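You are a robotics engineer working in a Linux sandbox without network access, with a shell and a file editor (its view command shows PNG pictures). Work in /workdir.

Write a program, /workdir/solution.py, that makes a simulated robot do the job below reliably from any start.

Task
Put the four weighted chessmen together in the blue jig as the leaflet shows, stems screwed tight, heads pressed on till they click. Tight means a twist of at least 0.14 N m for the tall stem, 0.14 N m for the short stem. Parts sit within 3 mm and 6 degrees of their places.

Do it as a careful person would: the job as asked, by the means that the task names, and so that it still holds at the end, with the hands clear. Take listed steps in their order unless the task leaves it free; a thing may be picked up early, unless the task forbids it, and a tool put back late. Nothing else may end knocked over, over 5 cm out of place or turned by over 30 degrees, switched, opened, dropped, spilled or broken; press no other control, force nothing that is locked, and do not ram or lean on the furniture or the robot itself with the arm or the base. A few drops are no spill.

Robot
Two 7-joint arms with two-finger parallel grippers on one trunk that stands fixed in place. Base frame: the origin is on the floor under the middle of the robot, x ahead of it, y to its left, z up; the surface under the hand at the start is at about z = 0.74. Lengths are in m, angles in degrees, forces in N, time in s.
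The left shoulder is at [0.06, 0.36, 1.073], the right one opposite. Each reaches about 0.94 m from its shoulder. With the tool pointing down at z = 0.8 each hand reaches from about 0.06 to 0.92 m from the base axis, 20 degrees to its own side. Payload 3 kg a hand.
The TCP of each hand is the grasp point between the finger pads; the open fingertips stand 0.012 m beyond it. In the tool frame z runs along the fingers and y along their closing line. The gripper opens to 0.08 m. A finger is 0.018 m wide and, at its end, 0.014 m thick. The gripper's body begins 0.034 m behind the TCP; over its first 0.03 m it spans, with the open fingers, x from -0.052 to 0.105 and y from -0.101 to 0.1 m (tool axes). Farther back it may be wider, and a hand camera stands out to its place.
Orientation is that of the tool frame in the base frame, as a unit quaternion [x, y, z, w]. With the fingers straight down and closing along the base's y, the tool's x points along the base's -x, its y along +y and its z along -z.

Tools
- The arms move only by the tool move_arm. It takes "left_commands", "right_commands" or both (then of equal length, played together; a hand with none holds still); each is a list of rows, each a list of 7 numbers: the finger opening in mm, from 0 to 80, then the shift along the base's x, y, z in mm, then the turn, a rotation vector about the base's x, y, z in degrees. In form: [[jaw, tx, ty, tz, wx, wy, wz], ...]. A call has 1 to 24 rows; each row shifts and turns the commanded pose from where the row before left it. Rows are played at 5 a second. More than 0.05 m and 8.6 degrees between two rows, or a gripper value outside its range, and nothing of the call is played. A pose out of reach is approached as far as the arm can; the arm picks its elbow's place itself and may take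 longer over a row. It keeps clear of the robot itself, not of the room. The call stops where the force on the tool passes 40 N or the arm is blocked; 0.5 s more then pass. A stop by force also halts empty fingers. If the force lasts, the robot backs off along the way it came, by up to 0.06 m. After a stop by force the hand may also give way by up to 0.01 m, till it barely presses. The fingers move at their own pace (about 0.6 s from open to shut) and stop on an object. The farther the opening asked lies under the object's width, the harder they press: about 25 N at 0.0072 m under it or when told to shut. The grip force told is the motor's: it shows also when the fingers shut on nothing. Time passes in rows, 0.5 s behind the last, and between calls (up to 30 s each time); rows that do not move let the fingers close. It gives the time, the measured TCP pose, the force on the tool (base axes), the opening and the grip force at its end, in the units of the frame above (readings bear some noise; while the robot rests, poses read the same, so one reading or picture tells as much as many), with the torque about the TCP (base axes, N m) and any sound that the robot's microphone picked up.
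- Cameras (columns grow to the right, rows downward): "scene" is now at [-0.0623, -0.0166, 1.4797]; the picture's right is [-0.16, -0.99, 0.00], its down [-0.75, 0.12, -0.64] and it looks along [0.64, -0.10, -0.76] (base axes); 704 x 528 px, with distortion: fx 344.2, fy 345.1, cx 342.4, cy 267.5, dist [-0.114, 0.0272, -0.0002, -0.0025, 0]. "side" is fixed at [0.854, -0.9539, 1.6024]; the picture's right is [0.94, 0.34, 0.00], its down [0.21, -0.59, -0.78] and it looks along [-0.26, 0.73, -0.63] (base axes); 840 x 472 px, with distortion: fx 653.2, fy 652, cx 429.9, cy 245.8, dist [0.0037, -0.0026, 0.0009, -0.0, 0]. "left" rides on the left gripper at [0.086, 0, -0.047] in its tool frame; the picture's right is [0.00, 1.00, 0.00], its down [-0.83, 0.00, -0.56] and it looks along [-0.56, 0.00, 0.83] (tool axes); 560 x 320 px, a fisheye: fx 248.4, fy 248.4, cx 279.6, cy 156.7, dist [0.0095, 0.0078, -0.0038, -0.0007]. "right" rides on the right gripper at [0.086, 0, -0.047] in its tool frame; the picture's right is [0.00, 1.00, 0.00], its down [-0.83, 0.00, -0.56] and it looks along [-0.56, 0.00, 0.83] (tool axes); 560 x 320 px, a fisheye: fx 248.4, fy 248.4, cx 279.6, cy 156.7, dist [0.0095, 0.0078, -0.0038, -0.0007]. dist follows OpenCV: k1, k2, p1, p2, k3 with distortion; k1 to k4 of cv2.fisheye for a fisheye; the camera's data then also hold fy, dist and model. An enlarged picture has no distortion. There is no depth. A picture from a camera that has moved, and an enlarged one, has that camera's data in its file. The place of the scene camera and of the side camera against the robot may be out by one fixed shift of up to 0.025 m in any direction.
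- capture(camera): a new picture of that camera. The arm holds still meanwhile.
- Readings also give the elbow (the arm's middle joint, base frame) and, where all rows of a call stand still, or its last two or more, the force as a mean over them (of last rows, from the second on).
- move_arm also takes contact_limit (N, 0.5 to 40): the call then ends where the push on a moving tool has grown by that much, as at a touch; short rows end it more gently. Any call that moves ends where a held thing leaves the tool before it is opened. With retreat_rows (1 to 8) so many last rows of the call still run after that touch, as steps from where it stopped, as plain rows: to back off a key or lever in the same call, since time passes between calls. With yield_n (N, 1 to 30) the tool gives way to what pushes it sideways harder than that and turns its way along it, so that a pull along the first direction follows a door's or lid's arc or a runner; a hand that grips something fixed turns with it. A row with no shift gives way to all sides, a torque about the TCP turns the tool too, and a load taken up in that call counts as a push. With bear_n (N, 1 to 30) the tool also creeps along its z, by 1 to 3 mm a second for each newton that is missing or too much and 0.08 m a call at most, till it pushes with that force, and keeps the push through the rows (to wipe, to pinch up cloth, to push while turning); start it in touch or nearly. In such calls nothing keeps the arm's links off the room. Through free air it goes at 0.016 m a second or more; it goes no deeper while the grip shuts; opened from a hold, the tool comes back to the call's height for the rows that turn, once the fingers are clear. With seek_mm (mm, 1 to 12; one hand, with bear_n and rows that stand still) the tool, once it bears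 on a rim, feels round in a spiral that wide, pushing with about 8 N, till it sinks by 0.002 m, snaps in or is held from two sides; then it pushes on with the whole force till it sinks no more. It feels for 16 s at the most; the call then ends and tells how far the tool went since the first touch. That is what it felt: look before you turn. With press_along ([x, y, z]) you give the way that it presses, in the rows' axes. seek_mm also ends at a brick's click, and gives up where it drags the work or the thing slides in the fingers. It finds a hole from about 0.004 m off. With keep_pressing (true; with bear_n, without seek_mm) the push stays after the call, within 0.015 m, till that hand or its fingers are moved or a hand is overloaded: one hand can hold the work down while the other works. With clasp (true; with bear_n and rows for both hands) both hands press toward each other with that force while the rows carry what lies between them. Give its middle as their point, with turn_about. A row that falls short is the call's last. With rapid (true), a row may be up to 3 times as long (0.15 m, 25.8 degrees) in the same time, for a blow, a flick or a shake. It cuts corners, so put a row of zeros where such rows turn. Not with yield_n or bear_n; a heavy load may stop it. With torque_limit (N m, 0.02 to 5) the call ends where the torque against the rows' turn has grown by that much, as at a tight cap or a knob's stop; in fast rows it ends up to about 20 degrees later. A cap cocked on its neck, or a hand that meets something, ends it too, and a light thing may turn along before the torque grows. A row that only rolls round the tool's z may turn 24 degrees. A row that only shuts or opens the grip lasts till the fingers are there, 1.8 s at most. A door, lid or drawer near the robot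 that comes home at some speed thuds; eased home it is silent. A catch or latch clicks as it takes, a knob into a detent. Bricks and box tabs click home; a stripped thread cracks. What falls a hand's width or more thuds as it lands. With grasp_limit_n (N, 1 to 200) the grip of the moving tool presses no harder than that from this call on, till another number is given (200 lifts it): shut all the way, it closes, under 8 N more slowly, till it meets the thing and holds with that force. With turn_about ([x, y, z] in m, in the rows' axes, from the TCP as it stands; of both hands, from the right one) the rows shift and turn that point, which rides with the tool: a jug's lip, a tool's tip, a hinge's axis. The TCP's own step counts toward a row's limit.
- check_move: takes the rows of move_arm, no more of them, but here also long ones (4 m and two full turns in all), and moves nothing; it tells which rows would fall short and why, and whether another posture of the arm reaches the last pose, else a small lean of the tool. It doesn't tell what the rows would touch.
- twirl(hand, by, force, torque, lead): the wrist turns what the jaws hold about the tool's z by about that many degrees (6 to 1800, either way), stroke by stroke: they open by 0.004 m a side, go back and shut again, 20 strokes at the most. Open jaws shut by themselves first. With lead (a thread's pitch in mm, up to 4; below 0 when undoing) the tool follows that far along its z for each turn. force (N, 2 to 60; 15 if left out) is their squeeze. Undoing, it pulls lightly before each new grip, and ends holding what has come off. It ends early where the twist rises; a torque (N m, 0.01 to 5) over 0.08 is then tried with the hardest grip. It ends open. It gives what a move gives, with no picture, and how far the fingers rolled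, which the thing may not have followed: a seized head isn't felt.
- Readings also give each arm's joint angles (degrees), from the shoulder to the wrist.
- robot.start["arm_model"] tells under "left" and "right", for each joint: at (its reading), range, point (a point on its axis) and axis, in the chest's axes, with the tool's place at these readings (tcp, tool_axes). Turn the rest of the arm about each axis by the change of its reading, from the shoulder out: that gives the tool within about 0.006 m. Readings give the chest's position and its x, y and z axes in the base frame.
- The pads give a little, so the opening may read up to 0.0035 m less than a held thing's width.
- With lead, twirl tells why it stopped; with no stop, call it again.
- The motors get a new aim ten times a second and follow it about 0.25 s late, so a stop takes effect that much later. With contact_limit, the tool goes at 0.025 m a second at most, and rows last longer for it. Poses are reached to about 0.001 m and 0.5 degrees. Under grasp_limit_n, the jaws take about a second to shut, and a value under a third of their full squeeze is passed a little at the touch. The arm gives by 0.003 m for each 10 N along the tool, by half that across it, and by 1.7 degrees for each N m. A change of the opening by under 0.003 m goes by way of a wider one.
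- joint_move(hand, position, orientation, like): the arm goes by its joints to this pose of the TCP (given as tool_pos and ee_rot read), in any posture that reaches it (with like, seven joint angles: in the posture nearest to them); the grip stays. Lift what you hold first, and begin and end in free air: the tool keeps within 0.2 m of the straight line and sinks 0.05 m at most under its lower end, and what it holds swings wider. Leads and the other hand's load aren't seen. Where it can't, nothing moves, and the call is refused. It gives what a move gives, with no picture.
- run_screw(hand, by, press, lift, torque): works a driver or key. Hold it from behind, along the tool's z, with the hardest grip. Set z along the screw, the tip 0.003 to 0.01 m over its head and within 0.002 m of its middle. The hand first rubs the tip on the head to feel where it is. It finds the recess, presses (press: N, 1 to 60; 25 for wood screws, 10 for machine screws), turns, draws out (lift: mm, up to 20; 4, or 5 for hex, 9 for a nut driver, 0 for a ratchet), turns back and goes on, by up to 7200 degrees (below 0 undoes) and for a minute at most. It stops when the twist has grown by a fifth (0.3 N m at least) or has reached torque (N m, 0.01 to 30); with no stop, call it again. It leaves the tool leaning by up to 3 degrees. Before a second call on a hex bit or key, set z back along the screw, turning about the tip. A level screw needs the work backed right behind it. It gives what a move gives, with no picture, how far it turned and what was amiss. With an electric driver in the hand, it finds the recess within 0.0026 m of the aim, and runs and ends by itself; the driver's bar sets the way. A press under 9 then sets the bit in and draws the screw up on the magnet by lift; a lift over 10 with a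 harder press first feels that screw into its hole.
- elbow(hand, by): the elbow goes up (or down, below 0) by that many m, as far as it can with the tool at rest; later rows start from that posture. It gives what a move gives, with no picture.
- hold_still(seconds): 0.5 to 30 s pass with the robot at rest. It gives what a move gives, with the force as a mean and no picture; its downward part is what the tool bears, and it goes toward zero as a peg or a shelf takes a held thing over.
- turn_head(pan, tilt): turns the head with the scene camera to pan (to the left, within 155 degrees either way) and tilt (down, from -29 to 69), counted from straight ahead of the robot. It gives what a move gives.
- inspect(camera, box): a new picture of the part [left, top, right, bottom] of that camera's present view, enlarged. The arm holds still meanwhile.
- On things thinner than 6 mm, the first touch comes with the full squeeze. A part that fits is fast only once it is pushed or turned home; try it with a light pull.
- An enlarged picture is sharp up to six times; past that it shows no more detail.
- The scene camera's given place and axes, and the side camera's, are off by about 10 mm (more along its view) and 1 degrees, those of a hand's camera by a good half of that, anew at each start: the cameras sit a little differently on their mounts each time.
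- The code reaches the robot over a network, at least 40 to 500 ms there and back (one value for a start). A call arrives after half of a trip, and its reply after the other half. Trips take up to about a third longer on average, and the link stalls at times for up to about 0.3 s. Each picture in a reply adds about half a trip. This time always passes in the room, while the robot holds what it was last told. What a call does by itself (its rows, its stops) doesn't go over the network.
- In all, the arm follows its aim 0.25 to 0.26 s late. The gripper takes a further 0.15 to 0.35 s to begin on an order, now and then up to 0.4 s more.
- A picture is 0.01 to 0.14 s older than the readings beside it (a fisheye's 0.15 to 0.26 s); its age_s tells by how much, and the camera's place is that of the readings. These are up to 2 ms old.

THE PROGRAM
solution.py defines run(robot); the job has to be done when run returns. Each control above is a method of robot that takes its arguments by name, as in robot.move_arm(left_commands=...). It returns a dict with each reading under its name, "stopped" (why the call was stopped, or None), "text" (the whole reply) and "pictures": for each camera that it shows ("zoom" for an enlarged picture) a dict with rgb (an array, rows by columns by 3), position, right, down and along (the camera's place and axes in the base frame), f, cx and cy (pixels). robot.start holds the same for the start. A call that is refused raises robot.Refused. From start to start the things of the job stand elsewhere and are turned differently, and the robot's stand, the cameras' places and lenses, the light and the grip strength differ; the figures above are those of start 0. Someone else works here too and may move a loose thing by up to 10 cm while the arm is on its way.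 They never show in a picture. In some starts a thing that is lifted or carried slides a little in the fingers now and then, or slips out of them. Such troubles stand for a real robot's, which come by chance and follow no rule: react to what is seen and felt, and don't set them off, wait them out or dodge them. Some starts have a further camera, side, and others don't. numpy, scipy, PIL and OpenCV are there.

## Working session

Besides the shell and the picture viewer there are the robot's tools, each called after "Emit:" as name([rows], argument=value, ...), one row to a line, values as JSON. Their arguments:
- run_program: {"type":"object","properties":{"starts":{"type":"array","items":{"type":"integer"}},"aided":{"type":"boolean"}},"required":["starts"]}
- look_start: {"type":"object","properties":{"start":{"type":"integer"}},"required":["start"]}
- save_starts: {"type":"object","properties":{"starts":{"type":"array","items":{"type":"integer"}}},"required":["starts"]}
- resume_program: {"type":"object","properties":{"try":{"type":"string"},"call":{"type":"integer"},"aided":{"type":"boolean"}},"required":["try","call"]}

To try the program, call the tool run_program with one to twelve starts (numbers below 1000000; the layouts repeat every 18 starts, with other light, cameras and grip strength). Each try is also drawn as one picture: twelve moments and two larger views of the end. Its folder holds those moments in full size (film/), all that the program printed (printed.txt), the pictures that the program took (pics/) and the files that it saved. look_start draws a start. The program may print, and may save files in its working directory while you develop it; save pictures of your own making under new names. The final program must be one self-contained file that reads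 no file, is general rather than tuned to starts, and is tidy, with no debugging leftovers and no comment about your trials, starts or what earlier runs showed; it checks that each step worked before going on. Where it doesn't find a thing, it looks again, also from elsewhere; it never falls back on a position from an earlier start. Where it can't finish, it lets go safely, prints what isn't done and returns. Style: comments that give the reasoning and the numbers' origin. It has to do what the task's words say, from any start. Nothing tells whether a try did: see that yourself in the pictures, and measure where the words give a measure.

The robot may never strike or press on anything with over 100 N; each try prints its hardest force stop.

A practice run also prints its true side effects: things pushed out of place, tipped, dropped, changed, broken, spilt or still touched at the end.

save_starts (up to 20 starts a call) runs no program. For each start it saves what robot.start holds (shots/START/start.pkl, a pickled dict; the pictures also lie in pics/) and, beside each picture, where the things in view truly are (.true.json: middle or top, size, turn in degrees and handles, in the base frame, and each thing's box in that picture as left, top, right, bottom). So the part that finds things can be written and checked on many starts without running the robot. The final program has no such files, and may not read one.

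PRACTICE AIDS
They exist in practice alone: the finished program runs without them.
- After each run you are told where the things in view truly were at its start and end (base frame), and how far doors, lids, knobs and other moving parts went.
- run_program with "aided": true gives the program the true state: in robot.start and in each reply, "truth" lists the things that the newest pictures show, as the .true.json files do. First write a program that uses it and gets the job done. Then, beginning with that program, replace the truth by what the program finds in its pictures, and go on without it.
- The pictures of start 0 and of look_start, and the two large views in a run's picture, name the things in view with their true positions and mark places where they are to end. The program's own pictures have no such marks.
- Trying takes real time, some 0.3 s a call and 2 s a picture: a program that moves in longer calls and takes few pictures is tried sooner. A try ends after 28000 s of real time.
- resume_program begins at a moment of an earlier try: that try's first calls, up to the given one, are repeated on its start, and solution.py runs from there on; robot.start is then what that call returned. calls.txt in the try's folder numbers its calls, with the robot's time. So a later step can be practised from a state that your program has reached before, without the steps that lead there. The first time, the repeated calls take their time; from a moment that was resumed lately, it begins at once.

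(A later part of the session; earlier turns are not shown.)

```bash
cd /workdir/dev; export OMP_NUM_THREADS=1; (timeout 560 python3 mock.py 0 1 2 3 6 8 > /tmp/m1.txt 2>&1 &) ; timeout 560 python3 mock.py 10 11 12 15 16 17 2>&1 | cut -c1-220; sleep 20; cut -c1-220 /tmp/m1.txt
```

```text
start 10
  relay white king head left [600.6 -56.1 774.1 219.    0. ] cost 0 -> [ 432.  -48.  794. -135.   -0.] [432.  -48.  741.1] 0
   l15 l0 l0 l0 l151 l0 l457 r30 r0 r0 r0 r0 l0 l0 l0 l0 sim 519 cpu 76
start 11
   r150 l0 l0 l21 l0 l0 l0 l0 r0 r0 r0 r0 r0 r0 r0 l56 sim 503 cpu 81
start 12
  relay steel small weight left [866.5 288.8 756.8  -0.    8. ] cost 108 -> [767.  264.  785.8   0.    8. ] [768.  264.  741.7] 0
  relay black tall stem right [ 927.8 -230.3  796.2   15.    40. ] cost 293 -> [ 766.8 -336.3  824.2   15.    39.9] [ 768.  -336.   741.7] 0
  relay black rook head left [858.5 107.  768.5 200.8 -22. ] cost 266 -> [ 526.9   -0.3  788.4 -165.   -22. ] [528.    0.  741.7] 0
    high look white king head 112.0
  relay white king head right [767.1 -42.  766.7 153.9   0. ] cost 96 -> [528.   72.  794.6 150.   -0. ] [528.   72.  741.7] 0
   l9 l0 l0 l0 l0 l0 l0 l0 r11 r26 r0 l24 l0 l0 r0 l0 sim 590 cpu 130
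start 15
  relay black small foot left [659.9 264.7 760.2 275.3   0. ] cost 0 -> [480.  168.  788.1 -90.   -0. ] [480. 168. 741.] 0
  relay black rook head left [749.3 112.8 760.  288.2   0. ] cost 7 -> [552.  144.  787.9 -75.   -0. ] [552. 144. 741.] 0
  relay black queen head left [797.1  -5.3 757.   -5.2  16. ] cost 147 -> [ 693.4  129.7  785.8 -200.    14.1] [720.  120.  750.9] 82
  relay black queen head left [694.8 129.2 757.8 340.   26. ] cost 156 -> [720.6 123.5 796.1  80.  -56. ] [720. 120. 741.] 0
   r0 r0 l0 l0 r0 l0 l0 l0 r0 r0 r0 r0 r0 r0 l0 l0 sim 617 cpu 102
start 16
  relay black rook head right [ 778.3 -129.7  759.8    3.9    8. ] cost 52 -> [ 695.6 -408.   787.7   -0.     8. ] [ 696.  -408.   740.8] 0
  relay black queen head right [ 663.2 -216.2  754.8  177.1    0. ] cost 79 -> [ 407.4 -180.7  783.9  207.3   -0.4] [ 432.  -168.   750.6] 82
  relay black queen head left [ 408.6 -180.1  757.7 -152.7  -46. ] cost 276 -> [ 434.3 -165.   801.8 -127.1   36. ] [ 432.  -168.   740.8] 0
   r0 r0 l0 l0 r0 r64 r0 r0 r0 r0 r0 r0 r0 r14 l0 l0 sim 550 cpu 107
start 0
  relay white king head left [646.3  95.8 766.2 215.   16. ] cost 147 -> [ 695.6  191.6  794.1 -135.    16. ] [696.  192.  741.1] 0
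   r0 l8 l0 l0 r0 r58 l0 l0 r0 r0 r0 r0 r50 r0 r33 l0 sim 521 cpu 98
start 1
  relay black small foot left [602.4 280.6 760.4   0.5   0. ] cost 0 -> [480.  144.  788.4  -0.    0. ] [480.  144.  741.2] 0
  relay black large foot left [865.6 256.5 760.5   6.3   8. ] cost 116 -> [574.8 192.  788.3   0.    8.2] [576.  192.  741.3] 0
  relay steel small weight left [834.5  96.7 757.3 180.  -16. ] cost 160 -> [ 501.9  -96.   786.2 -180.   -16. ] [504.  -96.  741.2] 0
  relay steel small weight left [795.2 173.9 755.2 285.    0. ] cost 29 -> [528.  168.  784.2 -75.    0. ] [528.  168.  741.2] 0
  relay white bishop head right [ 852.3 -249.9  761.2   -0.     8. ] cost 93 -> [ 767.7 -360.   789.2   -0.     8. ] [ 768.  -360.   741.2] 0
   r0 r35 l0 l0 r0 r0 r50 l0 r0 r0 r0 r0 r0 r0 r0 l10 sim 612 cpu 91
start 2
  relay black small foot left [794.5 142.3 760.5 293.    0. ] cost 36 -> [432.  120.  788.5 -60.    0. ] [432.  120.  741.3] 0
  relay steel large weight left [830.8  44.9 757.3 345.   16. ] cost 157 -> [742.  144.5 786.3 -15.   15.9] [744.  144.  741.3] 0
    high look black queen head 111.0
  relay white king head right [811.4 -48.2 766.3  17.4   8. ] cost 111 -> [576.3 168.1 794.3  15.    7.9] [576.  168.  741.3] 0
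   r0 l0 l0 l0 r49 r63 l0 l0 r0 r0 r4 r0 r34 r0 r0 r10 sim 566 cpu 105
start 3
  relay steel large weight left [839.6 157.7 757.6 330.   16. ] cost 126 -> [742.2 193.  786.5 -30.   16. ] [744.  192.  741.6] 0
  relay black rook head right [650.1 -84.4 760.3  -0.8 -22. ] cost 133 -> [ 433.1 -120.   788.3   -0.   -22. ] [ 432.  -120.   741.6] 0
    high look white king head 112.0
   r0 l0 l0 l0 l0 l113 l0 l0 r0 r0 r0 r0 r0 r0 r29 r0 sim 533 cpu 120
```

Emit:
run_program(starts=[1,2,4,5,8,12,16,17], aided=true)

```text
start 1: the program ran to its end; ended at 2045 s after 1146 calls; force stops 0; side effects: none; picture: runs/014_start1/film.png
truly, at the start (base frame, m): large foot middle [0.613, 0.376, 0.757], turned -120.0 degrees; large steel weight middle [0.701, 0.252, 0.745], turned 19.0 degrees; large foot middle [0.868, 0.257, 0.757], turned 5.0 degrees; large steel weight middle [0.595, -0.159, 0.745], turned -94.0 degrees; small foot middle [0.633, 0.15, 0.757], turned -43.0 degrees; small steel weight middle [0.797, 0.175, 0.745], turned -173.0 degrees; small foot middle [0.604, 0.281, 0.757], turned -120.0 degrees; small steel weight middle [0.838, 0.097, 0.745], turned -132.0 degrees; tall stem middle [0.58, -0.409, 0.78], turned 116.0 degrees; king head middle [0.75, 0.097, 0.763], turned 32.0 degrees; tall stem middle [0.75, -0.448, 0.78], turned -113.0 degrees; queen head middle [0.577, 0.046, 0.756], turned -176.0 degrees; short stem middle [0.578, -0.01, 0.77], turned -1.0 degrees; bishop head middle [0.853, -0.25, 0.756], turned 169.0 degrees; short stem middle [0.577, -0.219, 0.77], turned 99.0 degrees; rook head middle [0.769, -0.298, 0.754], turned -60.0 degrees
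truly, at the end (base frame, m): large foot middle [0.694, 0.014, 0.765], turned -151.0 degrees; large steel weight middle [0.694, 0.014, 0.767], turned 18.0 degrees; large foot middle [0.694, -0.062, 0.765], turned 29.0 degrees; large steel weight middle [0.694, -0.062, 0.767], turned -91.0 degrees; small foot middle [0.694, -0.138, 0.765], turned -29.0 degrees; small steel weight middle [0.694, -0.138, 0.767], turned -173.0 degrees; small foot middle [0.694, -0.214, 0.765], turned -150.0 degrees; small steel weight middle [0.694, -0.214, 0.767], turned -141.0 degrees; tall stem middle [0.694, 0.014, 0.802], turned 60.0 degrees; king head middle [0.694, 0.014, 0.857], turned 90.0 degrees; tall stem middle [0.694, -0.062, 0.802], turned -169.0 degrees; queen head middle [0.694, -0.062, 0.85], turned -177.0 degrees; short stem middle [0.694, -0.138, 0.792], turned -55.0 degrees; bishop head middle [0.694, -0.138, 0.83], turned -91.0 degrees; short stem middle [0.694, -0.214, 0.792], turned 45.0 degrees; rook head middle [0.694, -0.214, 0.828], turned -89.0 degrees
Trying again: the left hand was stopped: stopped in row 10 (left hand): the held thing left the tool; the commanded pose is now the measured one.
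Trying again: the fingers did not find the steel large weight.
All four chessmen stand finished in the jig.

start 2: the program ran to its end; ended at 2617 s after 1278 calls; force stops 0; side effects: none; picture: runs/014_start2/film.png
truly, at the start (base frame, m): large foot middle [0.577, 0.146, 0.757], turned -83.0 degrees; large steel weight middle [0.723, 0.243, 0.745], turned 125.0 degrees; large foot middle [0.517, -0.017, 0.757], turned 131.0 degrees; large steel weight middle [0.835, 0.044, 0.745], turned -73.0 degrees; small foot middle [0.581, 0.247, 0.757], turned -32.0 degrees; small steel weight middle [0.649, 0.162, 0.745], turned 143.0 degrees; small foot middle [0.796, 0.142, 0.757], turned 169.0 degrees; small steel weight middle [0.83, -0.254, 0.745], turned -72.0 degrees; tall stem middle [0.63, -0.38, 0.78], turned 35.0 degrees; king head middle [0.812, -0.048, 0.763], turned 179.0 degrees; tall stem middle [0.793, -0.385, 0.78], turned 68.0 degrees; queen head middle [0.718, -0.246, 0.756], turned -69.0 degrees; short stem middle [0.507, -0.122, 0.77], turned 12.0 degrees; bishop head middle [0.522, -0.179, 0.756], turned -65.0 degrees; short stem middle [0.494, -0.234, 0.77], turned 175.0 degrees; rook head middle [0.661, 0.114, 0.754], turned 113.0 degrees
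truly, at the end (base frame, m): large foot middle [0.644, 0.014, 0.765], turned -90.0 degrees; large steel weight middle [0.643, 0.015, 0.767], turned 125.0 degrees; large foot middle [0.665, -0.031, 0.77], turned 24.0 degrees; large steel weight middle [0.665, -0.031, 0.772], turned 160.0 degrees; small foot middle [0.644, -0.138, 0.765], turned -32.0 degrees; small steel weight middle [0.644, -0.138, 0.767], turned 139.0 degrees; small foot middle [0.644, -0.214, 0.765], turned 148.0 degrees; small steel weight middle [0.645, -0.214, 0.767], turned -74.0 degrees; tall stem middle [0.63, -0.38, 0.78], turned 35.0 degrees; king head middle [0.812, -0.048, 0.763], turned 179.0 degrees; tall stem middle [0.665, -0.031, 0.807], turned -113.0 degrees; queen head middle [0.718, -0.246, 0.756], turned -69.0 degrees; short stem middle [0.644, -0.138, 0.792], turned -43.0 degrees; bishop head middle [0.522, -0.179, 0.756], turned -65.0 degrees; short stem middle [0.644, -0.214, 0.792], turned 120.0 degrees; rook head middle [0.661, 0.114, 0.754], turned 113.0 degrees
Trying again: the black tall stem does not come tight.
Trying again: no black tall stem is to be seen.
Trying again: no black tall stem is to be seen.
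Trying again: no black tall stem is to be seen.
Trying again: no black tall stem is to be seen.
Giving up: no black tall stem is to be seen.
Not done: the black rook head is not in its place; the white bishop head is not in its place; the black tall stem is not in its place; the black queen head is not in its place; the white tall stem is not in its place; the white king head is not in its place.

start 4: the program ran to its end; ended at 2278 s after 1294 calls; force stops 0; side effects: none; picture: runs/014_start4/film.png
truly, at the start (base frame, m): large foot middle [0.839, 0.216, 0.757], turned 165.0 degrees; large steel weight middle [0.5, -0.002, 0.745], turned 37.0 degrees; large foot middle [0.616, 0.198, 0.757], turned 39.0 degrees; large steel weight middle [0.514, 0.283, 0.745], turned 33.0 degrees; small foot middle [0.536, 0.119, 0.757], turned -99.0 degrees; small steel weight middle [0.453, 0.224, 0.745], turned -135.0 degrees; small foot middle [0.473, -0.136, 0.757], turned -39.0 degrees; small steel weight middle [0.754, 0.244, 0.745], turned -75.0 degrees; tall stem middle [0.474, -0.253, 0.78], turned 173.0 degrees; king head middle [0.556, -0.308, 0.763], turned 157.0 degrees; tall stem middle [0.838, -0.353, 0.78], turned -96.0 degrees; queen head middle [0.794, 0.043, 0.756], turned -65.0 degrees; short stem middle [0.417, -0.201, 0.77], turned 101.0 degrees; bishop head middle [0.44, -0.071, 0.756], turned 167.0 degrees; short stem middle [0.615, -0.421, 0.77], turned 21.0 degrees; rook head middle [0.721, 0.169, 0.754], turned 121.0 degrees
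truly, at the end (base frame, m): large foot middle [0.594, 0.014, 0.765], turned 150.0 degrees; large steel weight middle [0.587, -0.041, 0.772], turned -56.0 degrees; large foot middle [0.587, -0.041, 0.77], turned -61.0 degrees; large steel weight middle [0.594, 0.015, 0.767], turned 33.0 degrees; small foot middle [0.594, -0.138, 0.765], turned -92.0 degrees; small steel weight middle [0.594, -0.214, 0.767], turned -138.0 degrees; small foot middle [0.594, -0.214, 0.765], turned -92.0 degrees; small steel weight middle [0.594, -0.138, 0.767], turned -85.0 degrees; tall stem middle [0.474, -0.253, 0.78], turned 173.0 degrees; king head middle [0.556, -0.308, 0.763], turned 157.0 degrees; tall stem middle [0.587, -0.041, 0.807], turned 145.0 degrees; queen head middle [0.794, 0.043, 0.756], turned -65.0 degrees; short stem middle [0.594, -0.138, 0.792], turned 46.0 degrees; bishop head middle [0.44, -0.071, 0.756], turned 167.0 degrees; short stem middle [0.594, -0.214, 0.792], turned -35.0 degrees; rook head middle [0.721, 0.169, 0.754], turned 121.0 degrees
Trying again: the black tall stem does not come tight.
Trying again: no black tall stem is to be seen.
Trying again: no black tall stem is to be seen.
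Trying again: no black tall stem is to be seen.
Trying again: no black tall stem is to be seen.
Giving up: no black tall stem is to be seen.
Not done: the black rook head is not in its place; the white bishop head is not in its place; the black tall stem is not in its place; the black queen head is not in its place; the white tall stem is not in its place; the white king head is not in its place.

start 5: the program ran to its end; ended at 1384 s after 806 calls; force stops 0; side effects: none; picture: runs/014_start5/film.png
truly, at the start (base frame, m): large foot middle [0.752, 0.318, 0.757], turned 5.0 degrees; large steel weight middle [0.765, -0.112, 0.745], turned -110.0 degrees; large foot middle [0.498, 0.177, 0.757], turned -171.0 degrees; large steel weight middle [0.448, 0.101, 0.745], turned -9.0 degrees; small foot middle [0.683, 0.246, 0.757], turned 169.0 degrees; small steel weight middle [0.687, 0.315, 0.745], turned 14.0 degrees; small foot middle [0.684, 0.062, 0.757], turned 172.0 degrees; small steel weight middle [0.733, 0.141, 0.745], turned -120.0 degrees; tall stem middle [0.536, -0.332, 0.78], turned -14.0 degrees; king head middle [0.453, -0.181, 0.763], turned 83.0 degrees; tall stem middle [0.7, -0.311, 0.78], turned -114.0 degrees; queen head middle [0.427, -0.081, 0.756], turned -70.0 degrees; short stem middle [0.448, 0.001, 0.77], turned 106.0 degrees; bishop head middle [0.569, -0.387, 0.756], turned 177.0 degrees; short stem middle [0.718, -0.385, 0.77], turned -62.0 degrees; rook head middle [0.508, 0.021, 0.754], turned 137.0 degrees
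truly, at the end (base frame, m): large foot middle [0.623, 0.082, 0.76], turned -16.0 degrees; large steel weight middle [0.765, -0.112, 0.745], turned -110.0 degrees; large foot middle [0.594, -0.062, 0.765], turned -150.0 degrees; large steel weight middle [0.448, 0.101, 0.745], turned -9.0 degrees; small foot middle [0.594, -0.138, 0.765], turned 150.0 degrees; small steel weight middle [0.687, 0.315, 0.745], turned 14.0 degrees; small foot middle [0.594, -0.214, 0.765], turned 149.0 degrees; small steel weight middle [0.733, 0.141, 0.745], turned -120.0 degrees; tall stem middle [0.536, -0.332, 0.78], turned -14.0 degrees; king head middle [0.453, -0.181, 0.763], turned 83.0 degrees; tall stem middle [0.7, -0.311, 0.78], turned -114.0 degrees; queen head middle [0.427, -0.081, 0.756], turned -70.0 degrees; short stem middle [0.448, 0.001, 0.77], turned 106.0 degrees; bishop head middle [0.569, -0.387, 0.756], turned 177.0 degrees; short stem middle [0.718, -0.385, 0.77], turned -62.0 degrees; rook head middle [0.508, 0.021, 0.754], turned 137.0 degrees
Trying again: the left hand was stopped: stopped in row 18 (left hand): the held thing left the tool; the commanded pose is now the measured one.
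Trying again: no white large foot is to be seen.
Trying again: the white large foot is no longer where it was.
Trying again: no white large foot is to be seen.
Trying again: the white large foot is not where it was seen.
Giving up: the left hand has no way to [266. 568. 844.   9.   8.].
Not done: the steel small weight is not in its place; the black short stem is not in its place; the black rook head is not in its place; the steel small weight is not in its place; the white short stem is not in its place; the white bishop head is not in its place; the steel large weight is not in its place; the black tall stem is not in its place; the black queen head is not in its place; the white large foot is not in its place; the steel large weight is not in its place; the white tall stem is not in its place; the white king head is not in its place.

start 8: the program ran to its end; ended at 2686 s after 1250 calls; force stops 0; side effects: none; picture: runs/014_start8/film.png
truly, at the start (base frame, m): large foot middle [0.692, 0.09, 0.757], turned -35.0 degrees; large steel weight middle [0.614, 0.209, 0.745], turned 172.0 degrees; large foot middle [0.473, -0.092, 0.757], turned -157.0 degrees; large steel weight middle [0.603, -0.338, 0.745], turned -160.0 degrees; small foot middle [0.775, 0.127, 0.757], turned 128.0 degrees; small steel weight middle [0.435, 0.116, 0.745], turned -156.0 degrees; small foot middle [0.484, -0.013, 0.757], turned -91.0 degrees; small steel weight middle [0.495, 0.243, 0.745], turned -153.0 degrees; tall stem middle [0.721, -0.395, 0.78], turned -22.0 degrees; king head middle [0.749, -0.221, 0.763], turned -5.0 degrees; tall stem middle [0.414, -0.386, 0.78], turned 100.0 degrees; queen head middle [0.814, -0.077, 0.756], turned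 -44.0 degrees; short stem middle [0.533, -0.519, 0.77], turned 180.0 degrees; bishop head middle [0.725, -0.111, 0.764], turned -75.0 degrees; short stem middle [0.789, -0.277, 0.77], turned -158.0 degrees; rook head middle [0.509, -0.157, 0.754], turned -107.0 degrees
truly, at the end (base frame, m): large foot middle [0.594, 0.014, 0.765], turned -30.0 degrees; large steel weight middle [0.594, -0.062, 0.767], turned 173.0 degrees; large foot middle [0.594, -0.062, 0.765], turned -150.0 degrees; large steel weight middle [0.594, 0.014, 0.767], turned -161.0 degrees; small foot middle [0.662, -0.27, 0.757], turned -178.0 degrees; small steel weight middle [0.594, -0.214, 0.767], turned -159.0 degrees; small foot middle [0.594, -0.214, 0.765], turned -92.0 degrees; small steel weight middle [0.662, -0.27, 0.759], turned -119.0 degrees; tall stem middle [0.721, -0.395, 0.78], turned -22.0 degrees; king head middle [0.749, -0.221, 0.763], turned -5.0 degrees; tall stem middle [0.414, -0.386, 0.78], turned 100.0 degrees; queen head middle [0.814, -0.077, 0.756], turned -44.0 degrees; short stem middle [0.662, -0.27, 0.784], turned 158.0 degrees; bishop head middle [0.725, -0.111, 0.764], turned -75.0 degrees; short stem middle [0.594, -0.214, 0.792], turned 146.0 degrees; rook head middle [0.509, -0.157, 0.754], turned -107.0 degrees
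Trying again: the white short stem does not come tight.
Trying again: no white short stem is to be seen.
Trying again: no white short stem is to be seen.
Trying again: no white short stem is to be seen.
Trying again: no white short stem is to be seen.
Giving up: no white short stem is to be seen.
Not done: the black rook head is not in its place; the white short stem is not in its place; the white bishop head is not in its place; the black tall stem is not in its place; the black queen head is not in its place; the white tall stem is not in its place; the white king head is not in its place.

start 12: the program ran to its end; ended at 2126 s after 1233 calls; force stops 0; side effects: none; picture: runs/014_start12/film.png
truly, at the start (base frame, m): large foot middle [0.758, 0.441, 0.757], turned -47.0 degrees; large steel weight middle [0.674, 0.415, 0.745], turned 63.0 degrees; large foot middle [0.671, 0.289, 0.757], turned 87.0 degrees; large steel weight middle [0.58, 0.15, 0.745], turned 72.0 degrees; small foot middle [0.557, 0.284, 0.757], turned 119.0 degrees; small steel weight middle [0.735, 0.351, 0.745], turned -98.0 degrees; small foot middle [0.792, 0.289, 0.757], turned 110.0 degrees; small steel weight middle [0.868, 0.289, 0.745], turned -79.0 degrees; tall stem middle [0.586, -0.185, 0.78], turned -55.0 degrees; king head middle [0.767, -0.041, 0.763], turned -31.0 degrees; tall stem middle [0.928, -0.229, 0.78], turned 94.0 degrees; queen head middle [0.766, -0.207, 0.756], turned -139.0 degrees; short stem middle [0.782, -0.126, 0.77], turned -129.0 degrees; bishop head middle [0.531, 0.204, 0.756], turned 14.0 degrees; short stem middle [0.798, -0.423, 0.77], turned 89.0 degrees; rook head middle [0.859, 0.107, 0.762], turned 126.0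 degrees
truly, at the end (base frame, m): large foot middle [0.694, 0.164, 0.765], turned -30.0 degrees; large steel weight middle [0.694, 0.163, 0.767], turned 91.0 degrees; large foot middle [0.694, 0.088, 0.765], turned 90.0 degrees; large steel weight middle [0.694, 0.088, 0.767], turned 71.0 degrees; small foot middle [0.694, 0.012, 0.765], turned 89.0 degrees; small steel weight middle [0.694, 0.012, 0.767], turned -99.0 degrees; small foot middle [0.694, -0.064, 0.765], turned 150.0 degrees; small steel weight middle [0.694, -0.065, 0.767], turned -77.0 degrees; tall stem middle [0.694, 0.164, 0.802], turned -109.0 degrees; king head middle [0.694, 0.164, 0.857], turned -92.0 degrees; tall stem middle [0.694, 0.088, 0.802], turned 52.0 degrees; queen head middle [0.694, 0.088, 0.85], turned -135.0 degrees; short stem middle [0.694, 0.012, 0.792], turned 176.0 degrees; bishop head middle [0.694, 0.012, 0.83], turned -90.0 degrees; short stem middle [0.694, -0.064, 0.792], turned 36.0 degrees; rook head middle [0.694, -0.064, 0.828], turned 90.0 degrees
Trying again: the fingers did not find the black small foot.
Trying again: the steel large weight has slipped out of the fingers.
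Trying again: the right hand fell short of its pose.
All four chessmen stand finished in the jig.

start 16: the program ran to its end; ended at 2721 s after 1451 calls; force stops 0; side effects: none; picture: runs/014_start16/film.png
truly, at the start (base frame, m): large foot middle [0.519, 0.301, 0.757], turned 49.0 degrees; large steel weight middle [0.456, 0.208, 0.745], turned 155.0 degrees; large foot middle [0.706, 0.129, 0.757], turned -171.0 degrees; large steel weight middle [0.553, 0.098, 0.745], turned -36.0 degrees; small foot middle [0.406, -0.077, 0.757], turned 42.0 degrees; small steel weight middle [0.718, 0.074, 0.745], turned 171.0 degrees; small foot middle [0.465, 0.092, 0.757], turned -90.0 degrees; small steel weight middle [0.485, -0.164, 0.745], turned -165.0 degrees; tall stem middle [0.677, -0.362, 0.78], turned 137.0 degrees; king head middle [0.662, 0.046, 0.763], turned -11.0 degrees; tall stem middle [0.46, -0.325, 0.78], turned 22.0 degrees; queen head middle [0.675, -0.216, 0.752], turned 80.0 degrees; short stem middle [0.501, -0.239, 0.77], turned -31.0 degrees; bishop head middle [0.633, 0.113, 0.756], turned 146.0 degrees; short stem middle [0.404, -0.442, 0.77], turned -29.0 degrees; rook head middle [0.78, -0.129, 0.754], turned 165.0 degrees
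truly, at the end (base frame, m): large foot middle [0.594, -0.036, 0.765], turned 30.0 degrees; large steel weight middle [0.595, -0.036, 0.767], turned 155.0 degrees; large foot middle [0.596, -0.09, 0.77], turned -160.0 degrees; large steel weight middle [0.596, -0.089, 0.772], turned -47.0 degrees; small foot middle [0.594, -0.188, 0.765], turned 28.0 degrees; small steel weight middle [0.594, -0.188, 0.767], turned 176.0 degrees; small foot middle [0.594, -0.264, 0.765], turned -152.0 degrees; small steel weight middle [0.594, -0.264, 0.767], turned -164.0 degrees; tall stem middle [0.677, -0.362, 0.78], turned 137.0 degrees; king head middle [0.662, 0.046, 0.763], turned -11.0 degrees; tall stem middle [0.596, -0.09, 0.808], turned 76.0 degrees; queen head middle [0.675, -0.216, 0.752], turned 80.0 degrees; short stem middle [0.594, -0.188, 0.792], turned -42.0 degrees; bishop head middle [0.633, 0.113, 0.756], turned 146.0 degrees; short stem middle [0.594, -0.264, 0.792], turned -84.0 degrees; rook head middle [0.78, -0.129, 0.754], turned 165.0 degrees
Trying again: the fingers did not find the steel large weight.
Trying again: the white short stem does not come tight.
Trying again: the black tall stem does not come tight.
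Trying again: no black tall stem is to be seen.
Trying again: no black tall stem is to be seen.
Trying again: no black tall stem is to be seen.
Trying again: no black tall stem is to be seen.
Giving up: no black tall stem is to be seen.
Not done: the black rook head is not in its place; the white bishop head is not in its place; the black tall stem is not in its place; the black queen head is not in its place; the white tall stem is not in its place; the white king head is not in its place.

start 17: the program ran to its end; ended at 1088 s after 622 calls; force stops 0; side effects: none; picture: runs/014_start17/film.png
truly, at the start (base frame, m): large foot middle [0.447, 0.169, 0.757], turned 65.0 degrees; large steel weight middle [0.723, 0.388, 0.745], turned 119.0 degrees; large foot middle [0.735, 0.175, 0.757], turned 55.0 degrees; large steel weight middle [0.846, 0.353, 0.745], turned -15.0 degrees; small foot middle [0.39, 0.257, 0.757], turned -25.0 degrees; small steel weight middle [0.65, 0.38, 0.745], turned -54.0 degrees; small foot middle [0.45, 0.001, 0.757], turned -174.0 degrees; small steel weight middle [0.802, 0.145, 0.745], turned -148.0 degrees; tall stem middle [0.641, -0.36, 0.78], turned -50.0 degrees; king head middle [0.669, 0.259, 0.763], turned -26.0 degrees; tall stem middle [0.414, -0.058, 0.78], turned -88.0 degrees; queen head middle [0.721, 0.066, 0.764], turned 58.0 degrees; short stem middle [0.517, -0.157, 0.77], turned -4.0 degrees; bishop head middle [0.795, -0.028, 0.756], turned -3.0 degrees; short stem middle [0.556, -0.293, 0.77], turned 180.0 degrees; rook head middle [0.513, 0.035, 0.754], turned 141.0 degrees
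truly, at the end (base frame, m): large foot middle [0.447, 0.169, 0.757], turned 65.0 degrees; large steel weight middle [0.723, 0.388, 0.745], turned 119.0 degrees; large foot middle [0.735, 0.175, 0.757], turned 55.0 degrees; large steel weight middle [0.846, 0.353, 0.745], turned -15.0 degrees; small foot middle [0.531, 0.089, 0.764], turned -30.0 degrees; small steel weight middle [0.65, 0.38, 0.745], turned -54.0 degrees; small foot middle [0.595, -0.064, 0.765], turned -150.0 degrees; small steel weight middle [0.802, 0.145, 0.745], turned -148.0 degrees; tall stem middle [0.641, -0.36, 0.78], turned -50.0 degrees; king head middle [0.669, 0.259, 0.763], turned -26.0 degrees; tall stem middle [0.414, -0.058, 0.78], turned -88.0 degrees; queen head middle [0.721, 0.066, 0.764], turned 58.0 degrees; short stem middle [0.517, -0.157, 0.77], turned -4.0 degrees; bishop head middle [0.795, -0.028, 0.756], turned -3.0 degrees; short stem middle [0.556, -0.293, 0.77], turned 180.0 degrees; rook head middle [0.409, -0.168, 0.754], turned 150.0 degrees
Trying again: the left hand was stopped: stopped in row 16 (left hand): the held thing left the tool; the commanded pose is now the measured one.
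Trying again: the white small foot is not where it was seen.
Trying again: the white small foot is not where it was seen.
Trying again: no white small foot is to be seen.
Trying again: the white small foot is not where it was seen.
Giving up: no white small foot is to be seen.
Not done: the steel small weight is not in its place; the black short stem is not in its place; the black rook head is not in its place; the white small foot is not in its place; the steel small weight is not in its place; the white short stem is not in its place; the white bishop head is not in its place; the black large foot is not in its place; the steel large weight is not in its place; the black tall stem is not in its place; the black queen head is not in its place; the white large foot is not in its place; the steel large weight is not in its place; the white tall stem is not in its place; the white king head is not in its place.
```

```bash
cd /workdir; dev/keep.sh 014; awk '{print $1,$4,$9}' /tmp/mem.txt | sed -n '1~12p' | tr '\n' ';'; echo; for s in 1 2 4 8 12 16; do echo $s $(grep ' twist [-0-9]' data/014/$s/log.txt | awk '{printf "%s(%s) ",$3,$4}'); done; n=$(grep -n -m1 'gripped black tall stem' data/014/2/log.txt | cut -d: -f1); sed -n "$n,+75p" data/014/2/log.txt | cut -c1-200
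```

```text
19:04:32 351 0.96;19:10:33 2700 4.81;19:16:33 2737 3.50;19:22:34 2846 1.33;19:28:34 2810 1.03;19:34:34 2501 0.61;19:40:35 2168 1.13;19:46:35 2239 2.71;19:52:36 2327 2.05;19:58:36 1749 2.10;20:04:36 1401 1.01;20:10:36 701 0.86;
1 0.27(0.01) 0.25(-0.02) 0.33(0.0) 0.21(0.01)
2 0.29(-0.01) 0.3(-0.02) 0.02(-0.01) -0.03(0.0) 0.0(0.0)
4 0.28(-0.01) 0.18(0.0) -0.01(0.01) -0.05(0.03) 0.04(-0.02)
8 0.18(0.0) -0.03(0.0) 0.01(0.01) -0.01(0.01)
12 0.4(-0.02) 0.23(0.0) 0.31(-0.0) 0.22(-0.01)
16 0.28(-0.01) 0.11(0.01) 0.07(-0.0) 0.09(0.02) 0.21(-0.01) 0.02(-0.0) -0.02(0.02) -0.01(-0.01)
1093.8 gripped black tall stem width 14.8 opening 13.8
1095.9   . r [ 791.2 -384.9  806.3   89.9    0.2] F [-0.7 -1.   0.3] Tz 0.0 o 13.8 q [ 15.  79. -84.] 
1100.8   . r [643.5 -62.1 849.   89.8  -0.3] F [ 0.2  0.2 -0.2] Tz 0.0 o 13.8 q [ 19. 102. -52.] 
1102.1   . r [643.8 -62.1 849.5  89.8  -0.2] F [-0.2 -0.1 -0.3] Tz 0.03 o 13.8 q [ 20. 102. -52.] 
1102.1 in hand black tall stem pic 121 score 0.58 moved [0. 0. 0.] [0. 0. 0.] true-found [ 0.4 -1.2 -1.2] yaw 67 tilt 0
1104.7   . r [643.9 -62.1 837.2  89.8  -0.2] F [-0.5 -0.1  1.2] Tz -0.02 o 13.8 q [ 19. 102. -52.] 
1105.8   . r [644.1 -62.1 835.6  89.8  -0.2] F [-0.7  0.5  0. ] Tz 0.0 o 13.8 q [ 19. 102. -52.] 
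1106.9   . r [642.9 -62.1 833.9  89.8  -0.2] F [ 0.2  0.  -0.6] Tz 0.02 o 13.8 q [ 19. 102. -52.] 
1107.9   . r [643.9 -62.1 833.9  89.8  -0.2] F [ 0.3  0.  -0.8] Tz 0.03 o 13.8 q [ 19. 102. -52.] 
1109.0   . r [642.6 -60.9 835.   89.8  -0.2] F [0.7 0.5 0.3] Tz 0.05 o 13.8 q [ 19. 102. -52.] 
1110.1   . r [643.9 -62.1 834.7  89.8  -0.2] F [ 0.9 -0.2  0.5] Tz 0.03 o 13.8 q [ 19. 102. -52.] 
1111.2   . r [643.9 -62.1 834.7  89.8  -0.2] F [ 0.3  0.1 -0.3] Tz 0.0 o 13.8 q [ 19. 102. -52.] 
1112.2   . r [643.9 -62.1 834.7  89.8  -0.2] F [ 0.3  0.4 -0.5] Tz 0.0 o 13.8 q [ 19. 102. -52.] 
1113.3   . r [643.  -62.1 834.5  89.8  -0.2] F [-0.9 -0.4 -0.5] Tz 0.03 o 13.8 q [ 19. 102. -52.] 
1115.4   . r [643.2 -62.4 828.8  89.8  -0.2] F [ 0.  -0.2  0.4] Tz 0.0 o 13.8 q [ 19. 102. -52.] ["stopped in row 6 (right hand): the force on the tool changed by as much as was asked; the commanded p
1115.4 touched at 3.69 [-0.4 -0.6]
1126.0   . r [646.2 -59.7 825.5  90.5  -0.2] F [-0.5 -0.3  1.5] Tz -0.02 o 13.8 q [ 19. 100. -53.] ['the right tool went since the first touch: [0.0029, 0.0023, -0.0032]', 'stopped in row 2 (right han
1126.0 sought to 0.4 [1.4 2. ]
1128.9   . r [646.4 -62.1 824.2 -29.7  -0.2] F [-2.7 -4.4  3.9] Tz 0.02 o 13.8 q [ -4. 102.  54.] 
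1179.0   . r [644.  -62.6 822.8 -30.3   0.2] F [-0.2 -0.7 -0.3] Tz 0.03 o 23.3 q [ -3. 103.  55.] ['fingers rolled: 720.0', 'strokes: 5']
1215.9   . r [643.2 -62.3 822.   19.3   1.1] F [-1.1 -0.1  1.5] Tz 0.02 o 24.1 q [  7. 104.  11.] ['fingers rolled: 306.0', 'strokes: 4', 'stopped: the twist at the wrist rose to the torque asked for'
1217.3   . r [643.3 -62.2 822.5  19.5   1.1] F [-0.7 -1.   3.8] Tz 0.04 o 38.0 q [  7. 104.  11.] 
1218.6   . r [642.1 -61.6 834.5  19.3   1. ] F [ 0.3  0.4 -0.8] Tz -0.01 o 38.0 q [  6. 104.  12.] 
1221.9   . r [644.6 -63.  837.3 112.4  -0.1] F [-0.2 -0.1 -1.2] Tz -0.03 o 38.0 q [ 24. 102. -72.] 
1223.1   . r [643.9 -61.6 836.9 112.3   0.1] F [-0.4  0.2 -1. ] Tz 0.06 o 38.0 q [ 24. 102. -72.] 
1224.5   . r [644.  -61.6 836.6 111.8   0.1] F [-0.1  0.2 -0.8] Tz -0.02 o 14.0 q [ 24. 102. -72.] 
1225.9   . r [644.  -61.6 836.6 111.8   0.1] F [0.2 0.4 0.2] Tz -0.01 o 14.0 q [ 24. 102. -72.] 
1227.3   . r [644.  -61.6 836.6 111.8   0.1] F [-0.1  0.4 -0.5] Tz -0.01 o 14.0 q [ 24. 102. -72.] 
1228.6   . r [644.  -61.6 836.6 111.8   0.1] F [ 0.5  0.3 -0.4] Tz -0.02 o 14.0 q [ 24. 102. -72.] 
1230.3   . r [643.8 -61.7 836.2 111.    0.1] F [-0.1  0.   0.1] Tz 0.03 o 14.0 q [ 24. 102. -71.] 
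1231.9   . r [643.9 -61.  836.7 110.    0.1] F [ 0.9 -0.9  0. ] Tz 0.03 o 14.0 q [ 23. 102. -70.] 
1233.6   . r [643.9 -61.  836.5 109.    0.1] F [0.1 0.3 0.4] Tz -0.02 o 13.9 q [ 23. 102. -69.] 
1235.3   . r [643.9 -61.1 837.  108.1   0.1] F [-0.1 -0.2 -0.3] Tz 0.03 o 13.9 q [ 23. 102. -68.] 
1236.9   . r [643.9 -61.1 836.8 107.1   0. ] F [ 0.8 -0.2  0.6] Tz -0.01 o 13.9 q [ 23. 102. -67.] 
1238.6   . r [643.9 -61.1 836.5 106.1   0.1] F [-0.4  0.3  0.7] Tz -0.01 o 13.9 q [ 23. 102. -66.] 
1240.2   . r [643.9 -61.1 836.2 105.1   0. ] F [-0.8  0.1  0. ] Tz -0.05 o 13.6 q [ 22. 102. -66.] 
1241.9   . r [644.  -61.3 836.2 104.2   0.1] F [ 0.7 -0.4 -0.7] Tz 0.02 o 13.6 q [ 22. 102. -65.] 
1243.7   . r [644.  -61.3 836.9 103.2   0.1] F [-0.2 -0.5 -0.1] Tz -0.01 o 13.6 q [ 22. 102. -64.] 
1245.3   . r [644.  -61.3 836.6 102.2   0.1] F [-0.3  0.3  0.4] Tz 0.02 o 13.5 q [ 22. 102. -63.] 
1247.0   . r [644.  -61.3 836.3 101.2   0.1] F [ 1.6 -0.1  0. ] Tz 0.0 o 13.5 q [ 22. 102. -62.] 
1248.7   . r [644.1 -60.6 836.2 100.2   0.1] F [-0.4  0.2  0. ] Tz -0.04 o 13.5 q [ 22. 102. -61.] 
1250.1   . r [644.1 -60.6 836.1 100.2   0.1] F [-0.3 -0.7  0.1] Tz 0.0 o 13.5 q [ 22. 102. -61.] 
1251.4   . r [644.1 -60.6 836.1 100.2   0.1] F [0.2 0.5 0.3] Tz 0.01 o 13.5 q [ 22. 102. -61.] 
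1252.8   . r [644.1 -60.6 836.1 100.2   0.1] F [-0.3 -0.1  0.1] Tz 0.0 o 13.5 q [ 22. 102. -61.] 
1252.8 twist 0.02 -0.01
1254.2   . r [644.  -60.5 837.2 100.2   0.1] F [-0.5  0.4 -0.7] Tz 0.02 o 37.4 q [ 22. 102. -61.] 
1278.6   . r [642.9 -61.3 834.3  79.8  -0. ] F [-0.5 -0.5  0.3] Tz -0.02 o 0.0 q [ 18. 102. -43.] ['fingers rolled: 200.0', 'strokes: 2', 'stopped: the grip shut on nothing']
1281.0   . r [642.9 -61.3 834.3  79.8  -0. ] F [-0.8  0.   0.3] Tz -0.01 o 0.0 q [ 18. 102. -43.] ['fingers rolled: 0.0', 'strokes: 0', 'stopped: the jaws are shut, and hold nothing']
1282.5   . r [642.9 -61.3 834.3  79.8  -0. ] F [-0.3  1.1  0.1] Tz 0.02 o 37.9 q [ 18. 102. -43.] 
1283.6   . r [642.9 -62.4 836.1  79.8  -0. ] F [-0.8  0.2  0.5] Tz -0.01 o 37.9 q [ 18. 103. -43.] 
1285.2   . r [643.4 -60.6 835.9 112.2  -0.2] F [ 0.  -0.3  0.6] Tz -0.04 o 37.9 q [ 24. 102. -71.] 
1286.3   . r [643.3 -61.9 836.2 112.   -0. ] F [0.6 0.5 0.3] Tz -0.04 o 37.9 q [ 24. 102. -72.] 
1287.8   . r [643.4 -61.9 836.1 112.   -0. ] F [-0.6 -0.2 -0.5] Tz 0.02 o 0.3 q [ 24. 102. -72.] 
1289.1   . r [643.4 -61.8 836.2 112.   -0. ] F [-0.3 -0.2  0.2] Tz 0.0 o 0.3 q [ 24. 102. -72.] 
1290.5   . r [643.4 -61.8 836.2 112.   -0. ] F [-0.7 -0.4 -0.6] Tz 0.0 o 0.3 q [ 24. 102. -72.] 
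1291.8   . r [643.4 -61.9 836.2 112.   -0. ] F [ 0.6  0.1 -0.5] Tz 0.01 o 0.3 q [ 24. 102. -72.] 
1293.5   . r [643.4 -61.8 836.6 111.1   0. ] F [ 0.9  0.5 -0.1] Tz 0.01 o 0.3 q [ 24. 102. -71.] 
1295.1   . r [643.4 -62.  836.5 110.4  -0. ] F [1.  1.  0.5] Tz 0.02 o 0.3 q [ 24. 102. -70.] 
1296.8   . r [643.4 -62.  836.5 109.3   0. ] F [0.2 0.6 0.7] Tz 0.02 o 0.3 q [ 23. 102. -69.] 
1298.4   . r [643.3 -61.9 836.5 108.3   0. ] F [ 0.  -0.2  0.6] Tz 0.0 o 0.3 q [ 23. 102. -68.] 
1300.0   . r [643.3 -62.  837.4 107.2   0. ] F [ 0.4  0.  -0.1] Tz -0.01 o 0.3 q [ 23. 102. -68.] 
1301.8   . r [643.3 -62.1 837.3 105.8   0. ] F [0.3 0.7 1.3] Tz 0.0 o 0.3 q [ 23. 102. -66.] 
1303.5   . r [643.5 -62.  836.5 105.    0. ] F [-0.3  0.3 -0.7] Tz 0.02 o 0.3 q [ 22. 102. -66.] 
1305.1   . r [643.5 -62.  836.5 104.    0. ] F [-0.3 -0.1 -0.5] Tz 0.02 o 0.3 q [ 22. 102. -65.] 
1306.8   . r [644.3 -62.1 836.6 103.2   0. ] F [-0.3  0.   0.2] Tz -0.01 o 0.3 q [ 22. 102. -64.] 
1308.4   . r [643.6 -62.  836.3 102.2   0. ] F [-0.1  1.   0.6] Tz 0.02 o 0.3 q [ 22. 102. -63.] 
1310.1   . r [643.6 -62.  836.3 101.2   0. ] F [ 0.4 -0.4  0.7] Tz 0.0 o 0.3 q [ 22. 102. -62.] 
1311.7   . r [643.6 -62.  836.4 100.2   0. ] F [-0.1  0.1  0.3] Tz 0.0 o 0.3 q [ 22. 102. -61.] 
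1313.2   . r [643.6 -62.  836.3 100.2   0. ] F [-0.1  0.4 -0.5] Tz -0.01 o 0.3 q [ 22. 102. -61.] 
1314.6   . r [643.6 -62.  836.3 100.2   0. ] F [ 0.   0.3 -0.5] Tz -0.05 o 0.3 q [ 22. 102. -61.] 
1315.9   . r [643.6 -62.  836.3 100.2   0. ] F [-0.5  0.5  0.7] Tz -0.02 o 0.3 q [ 22. 102. -61.] 
1315.9 twist -0.03 0.0
1317.6   . r [643.6 -62.  836.3 100.2   0. ] F [-0.2  0.   0.4] Tz 0.0 o 37.8 q [ 22. 102. -61.] 
1322.1   . r [643.6 -62.  836.3 100.2   0. ] F [0.6 1.  0.1] Tz -0.03 o 0.0 q [ 22. 102. -61.] ['fingers rolled: 0.0', 'strokes: 0', 'stopped: the jaws are shut, and hold nothing']
1324.6   . r [643.6 -62.  836.3 100.2   0. ] F [-0.2  0.5  0.1] Tz -0.01 o 0.0 q [ 22. 102. -61.] ['fingers rolled: 0.0', 'strokes: 0', 'stopped: the jaws are shut, and hold nothing']
1326.3   . r [643.6 -62.  836.3 100.2   0. ] F [-0.7 -0.5  0.5] Tz 0.01 o 38.2 q [ 22. 102. -61.] 
```

```bash
cd /workdir/dev; wc -l src/*.py; ls data; ls data/014
```

```text
   57 src/10_base.py
   46 src/12_dev.py
  191 src/15_shapes.py
  309 src/20_vision.py
  104 src/25_find.py
  125 src/27_table.py
  151 src/30_arm.py
  171 src/35_room.py
  160 src/40_plan.py
  473 src/50_job.py
 1787 totalls: cannot access 'data': No such file or directory
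ls: cannot access 'data/014': No such file or directory
```

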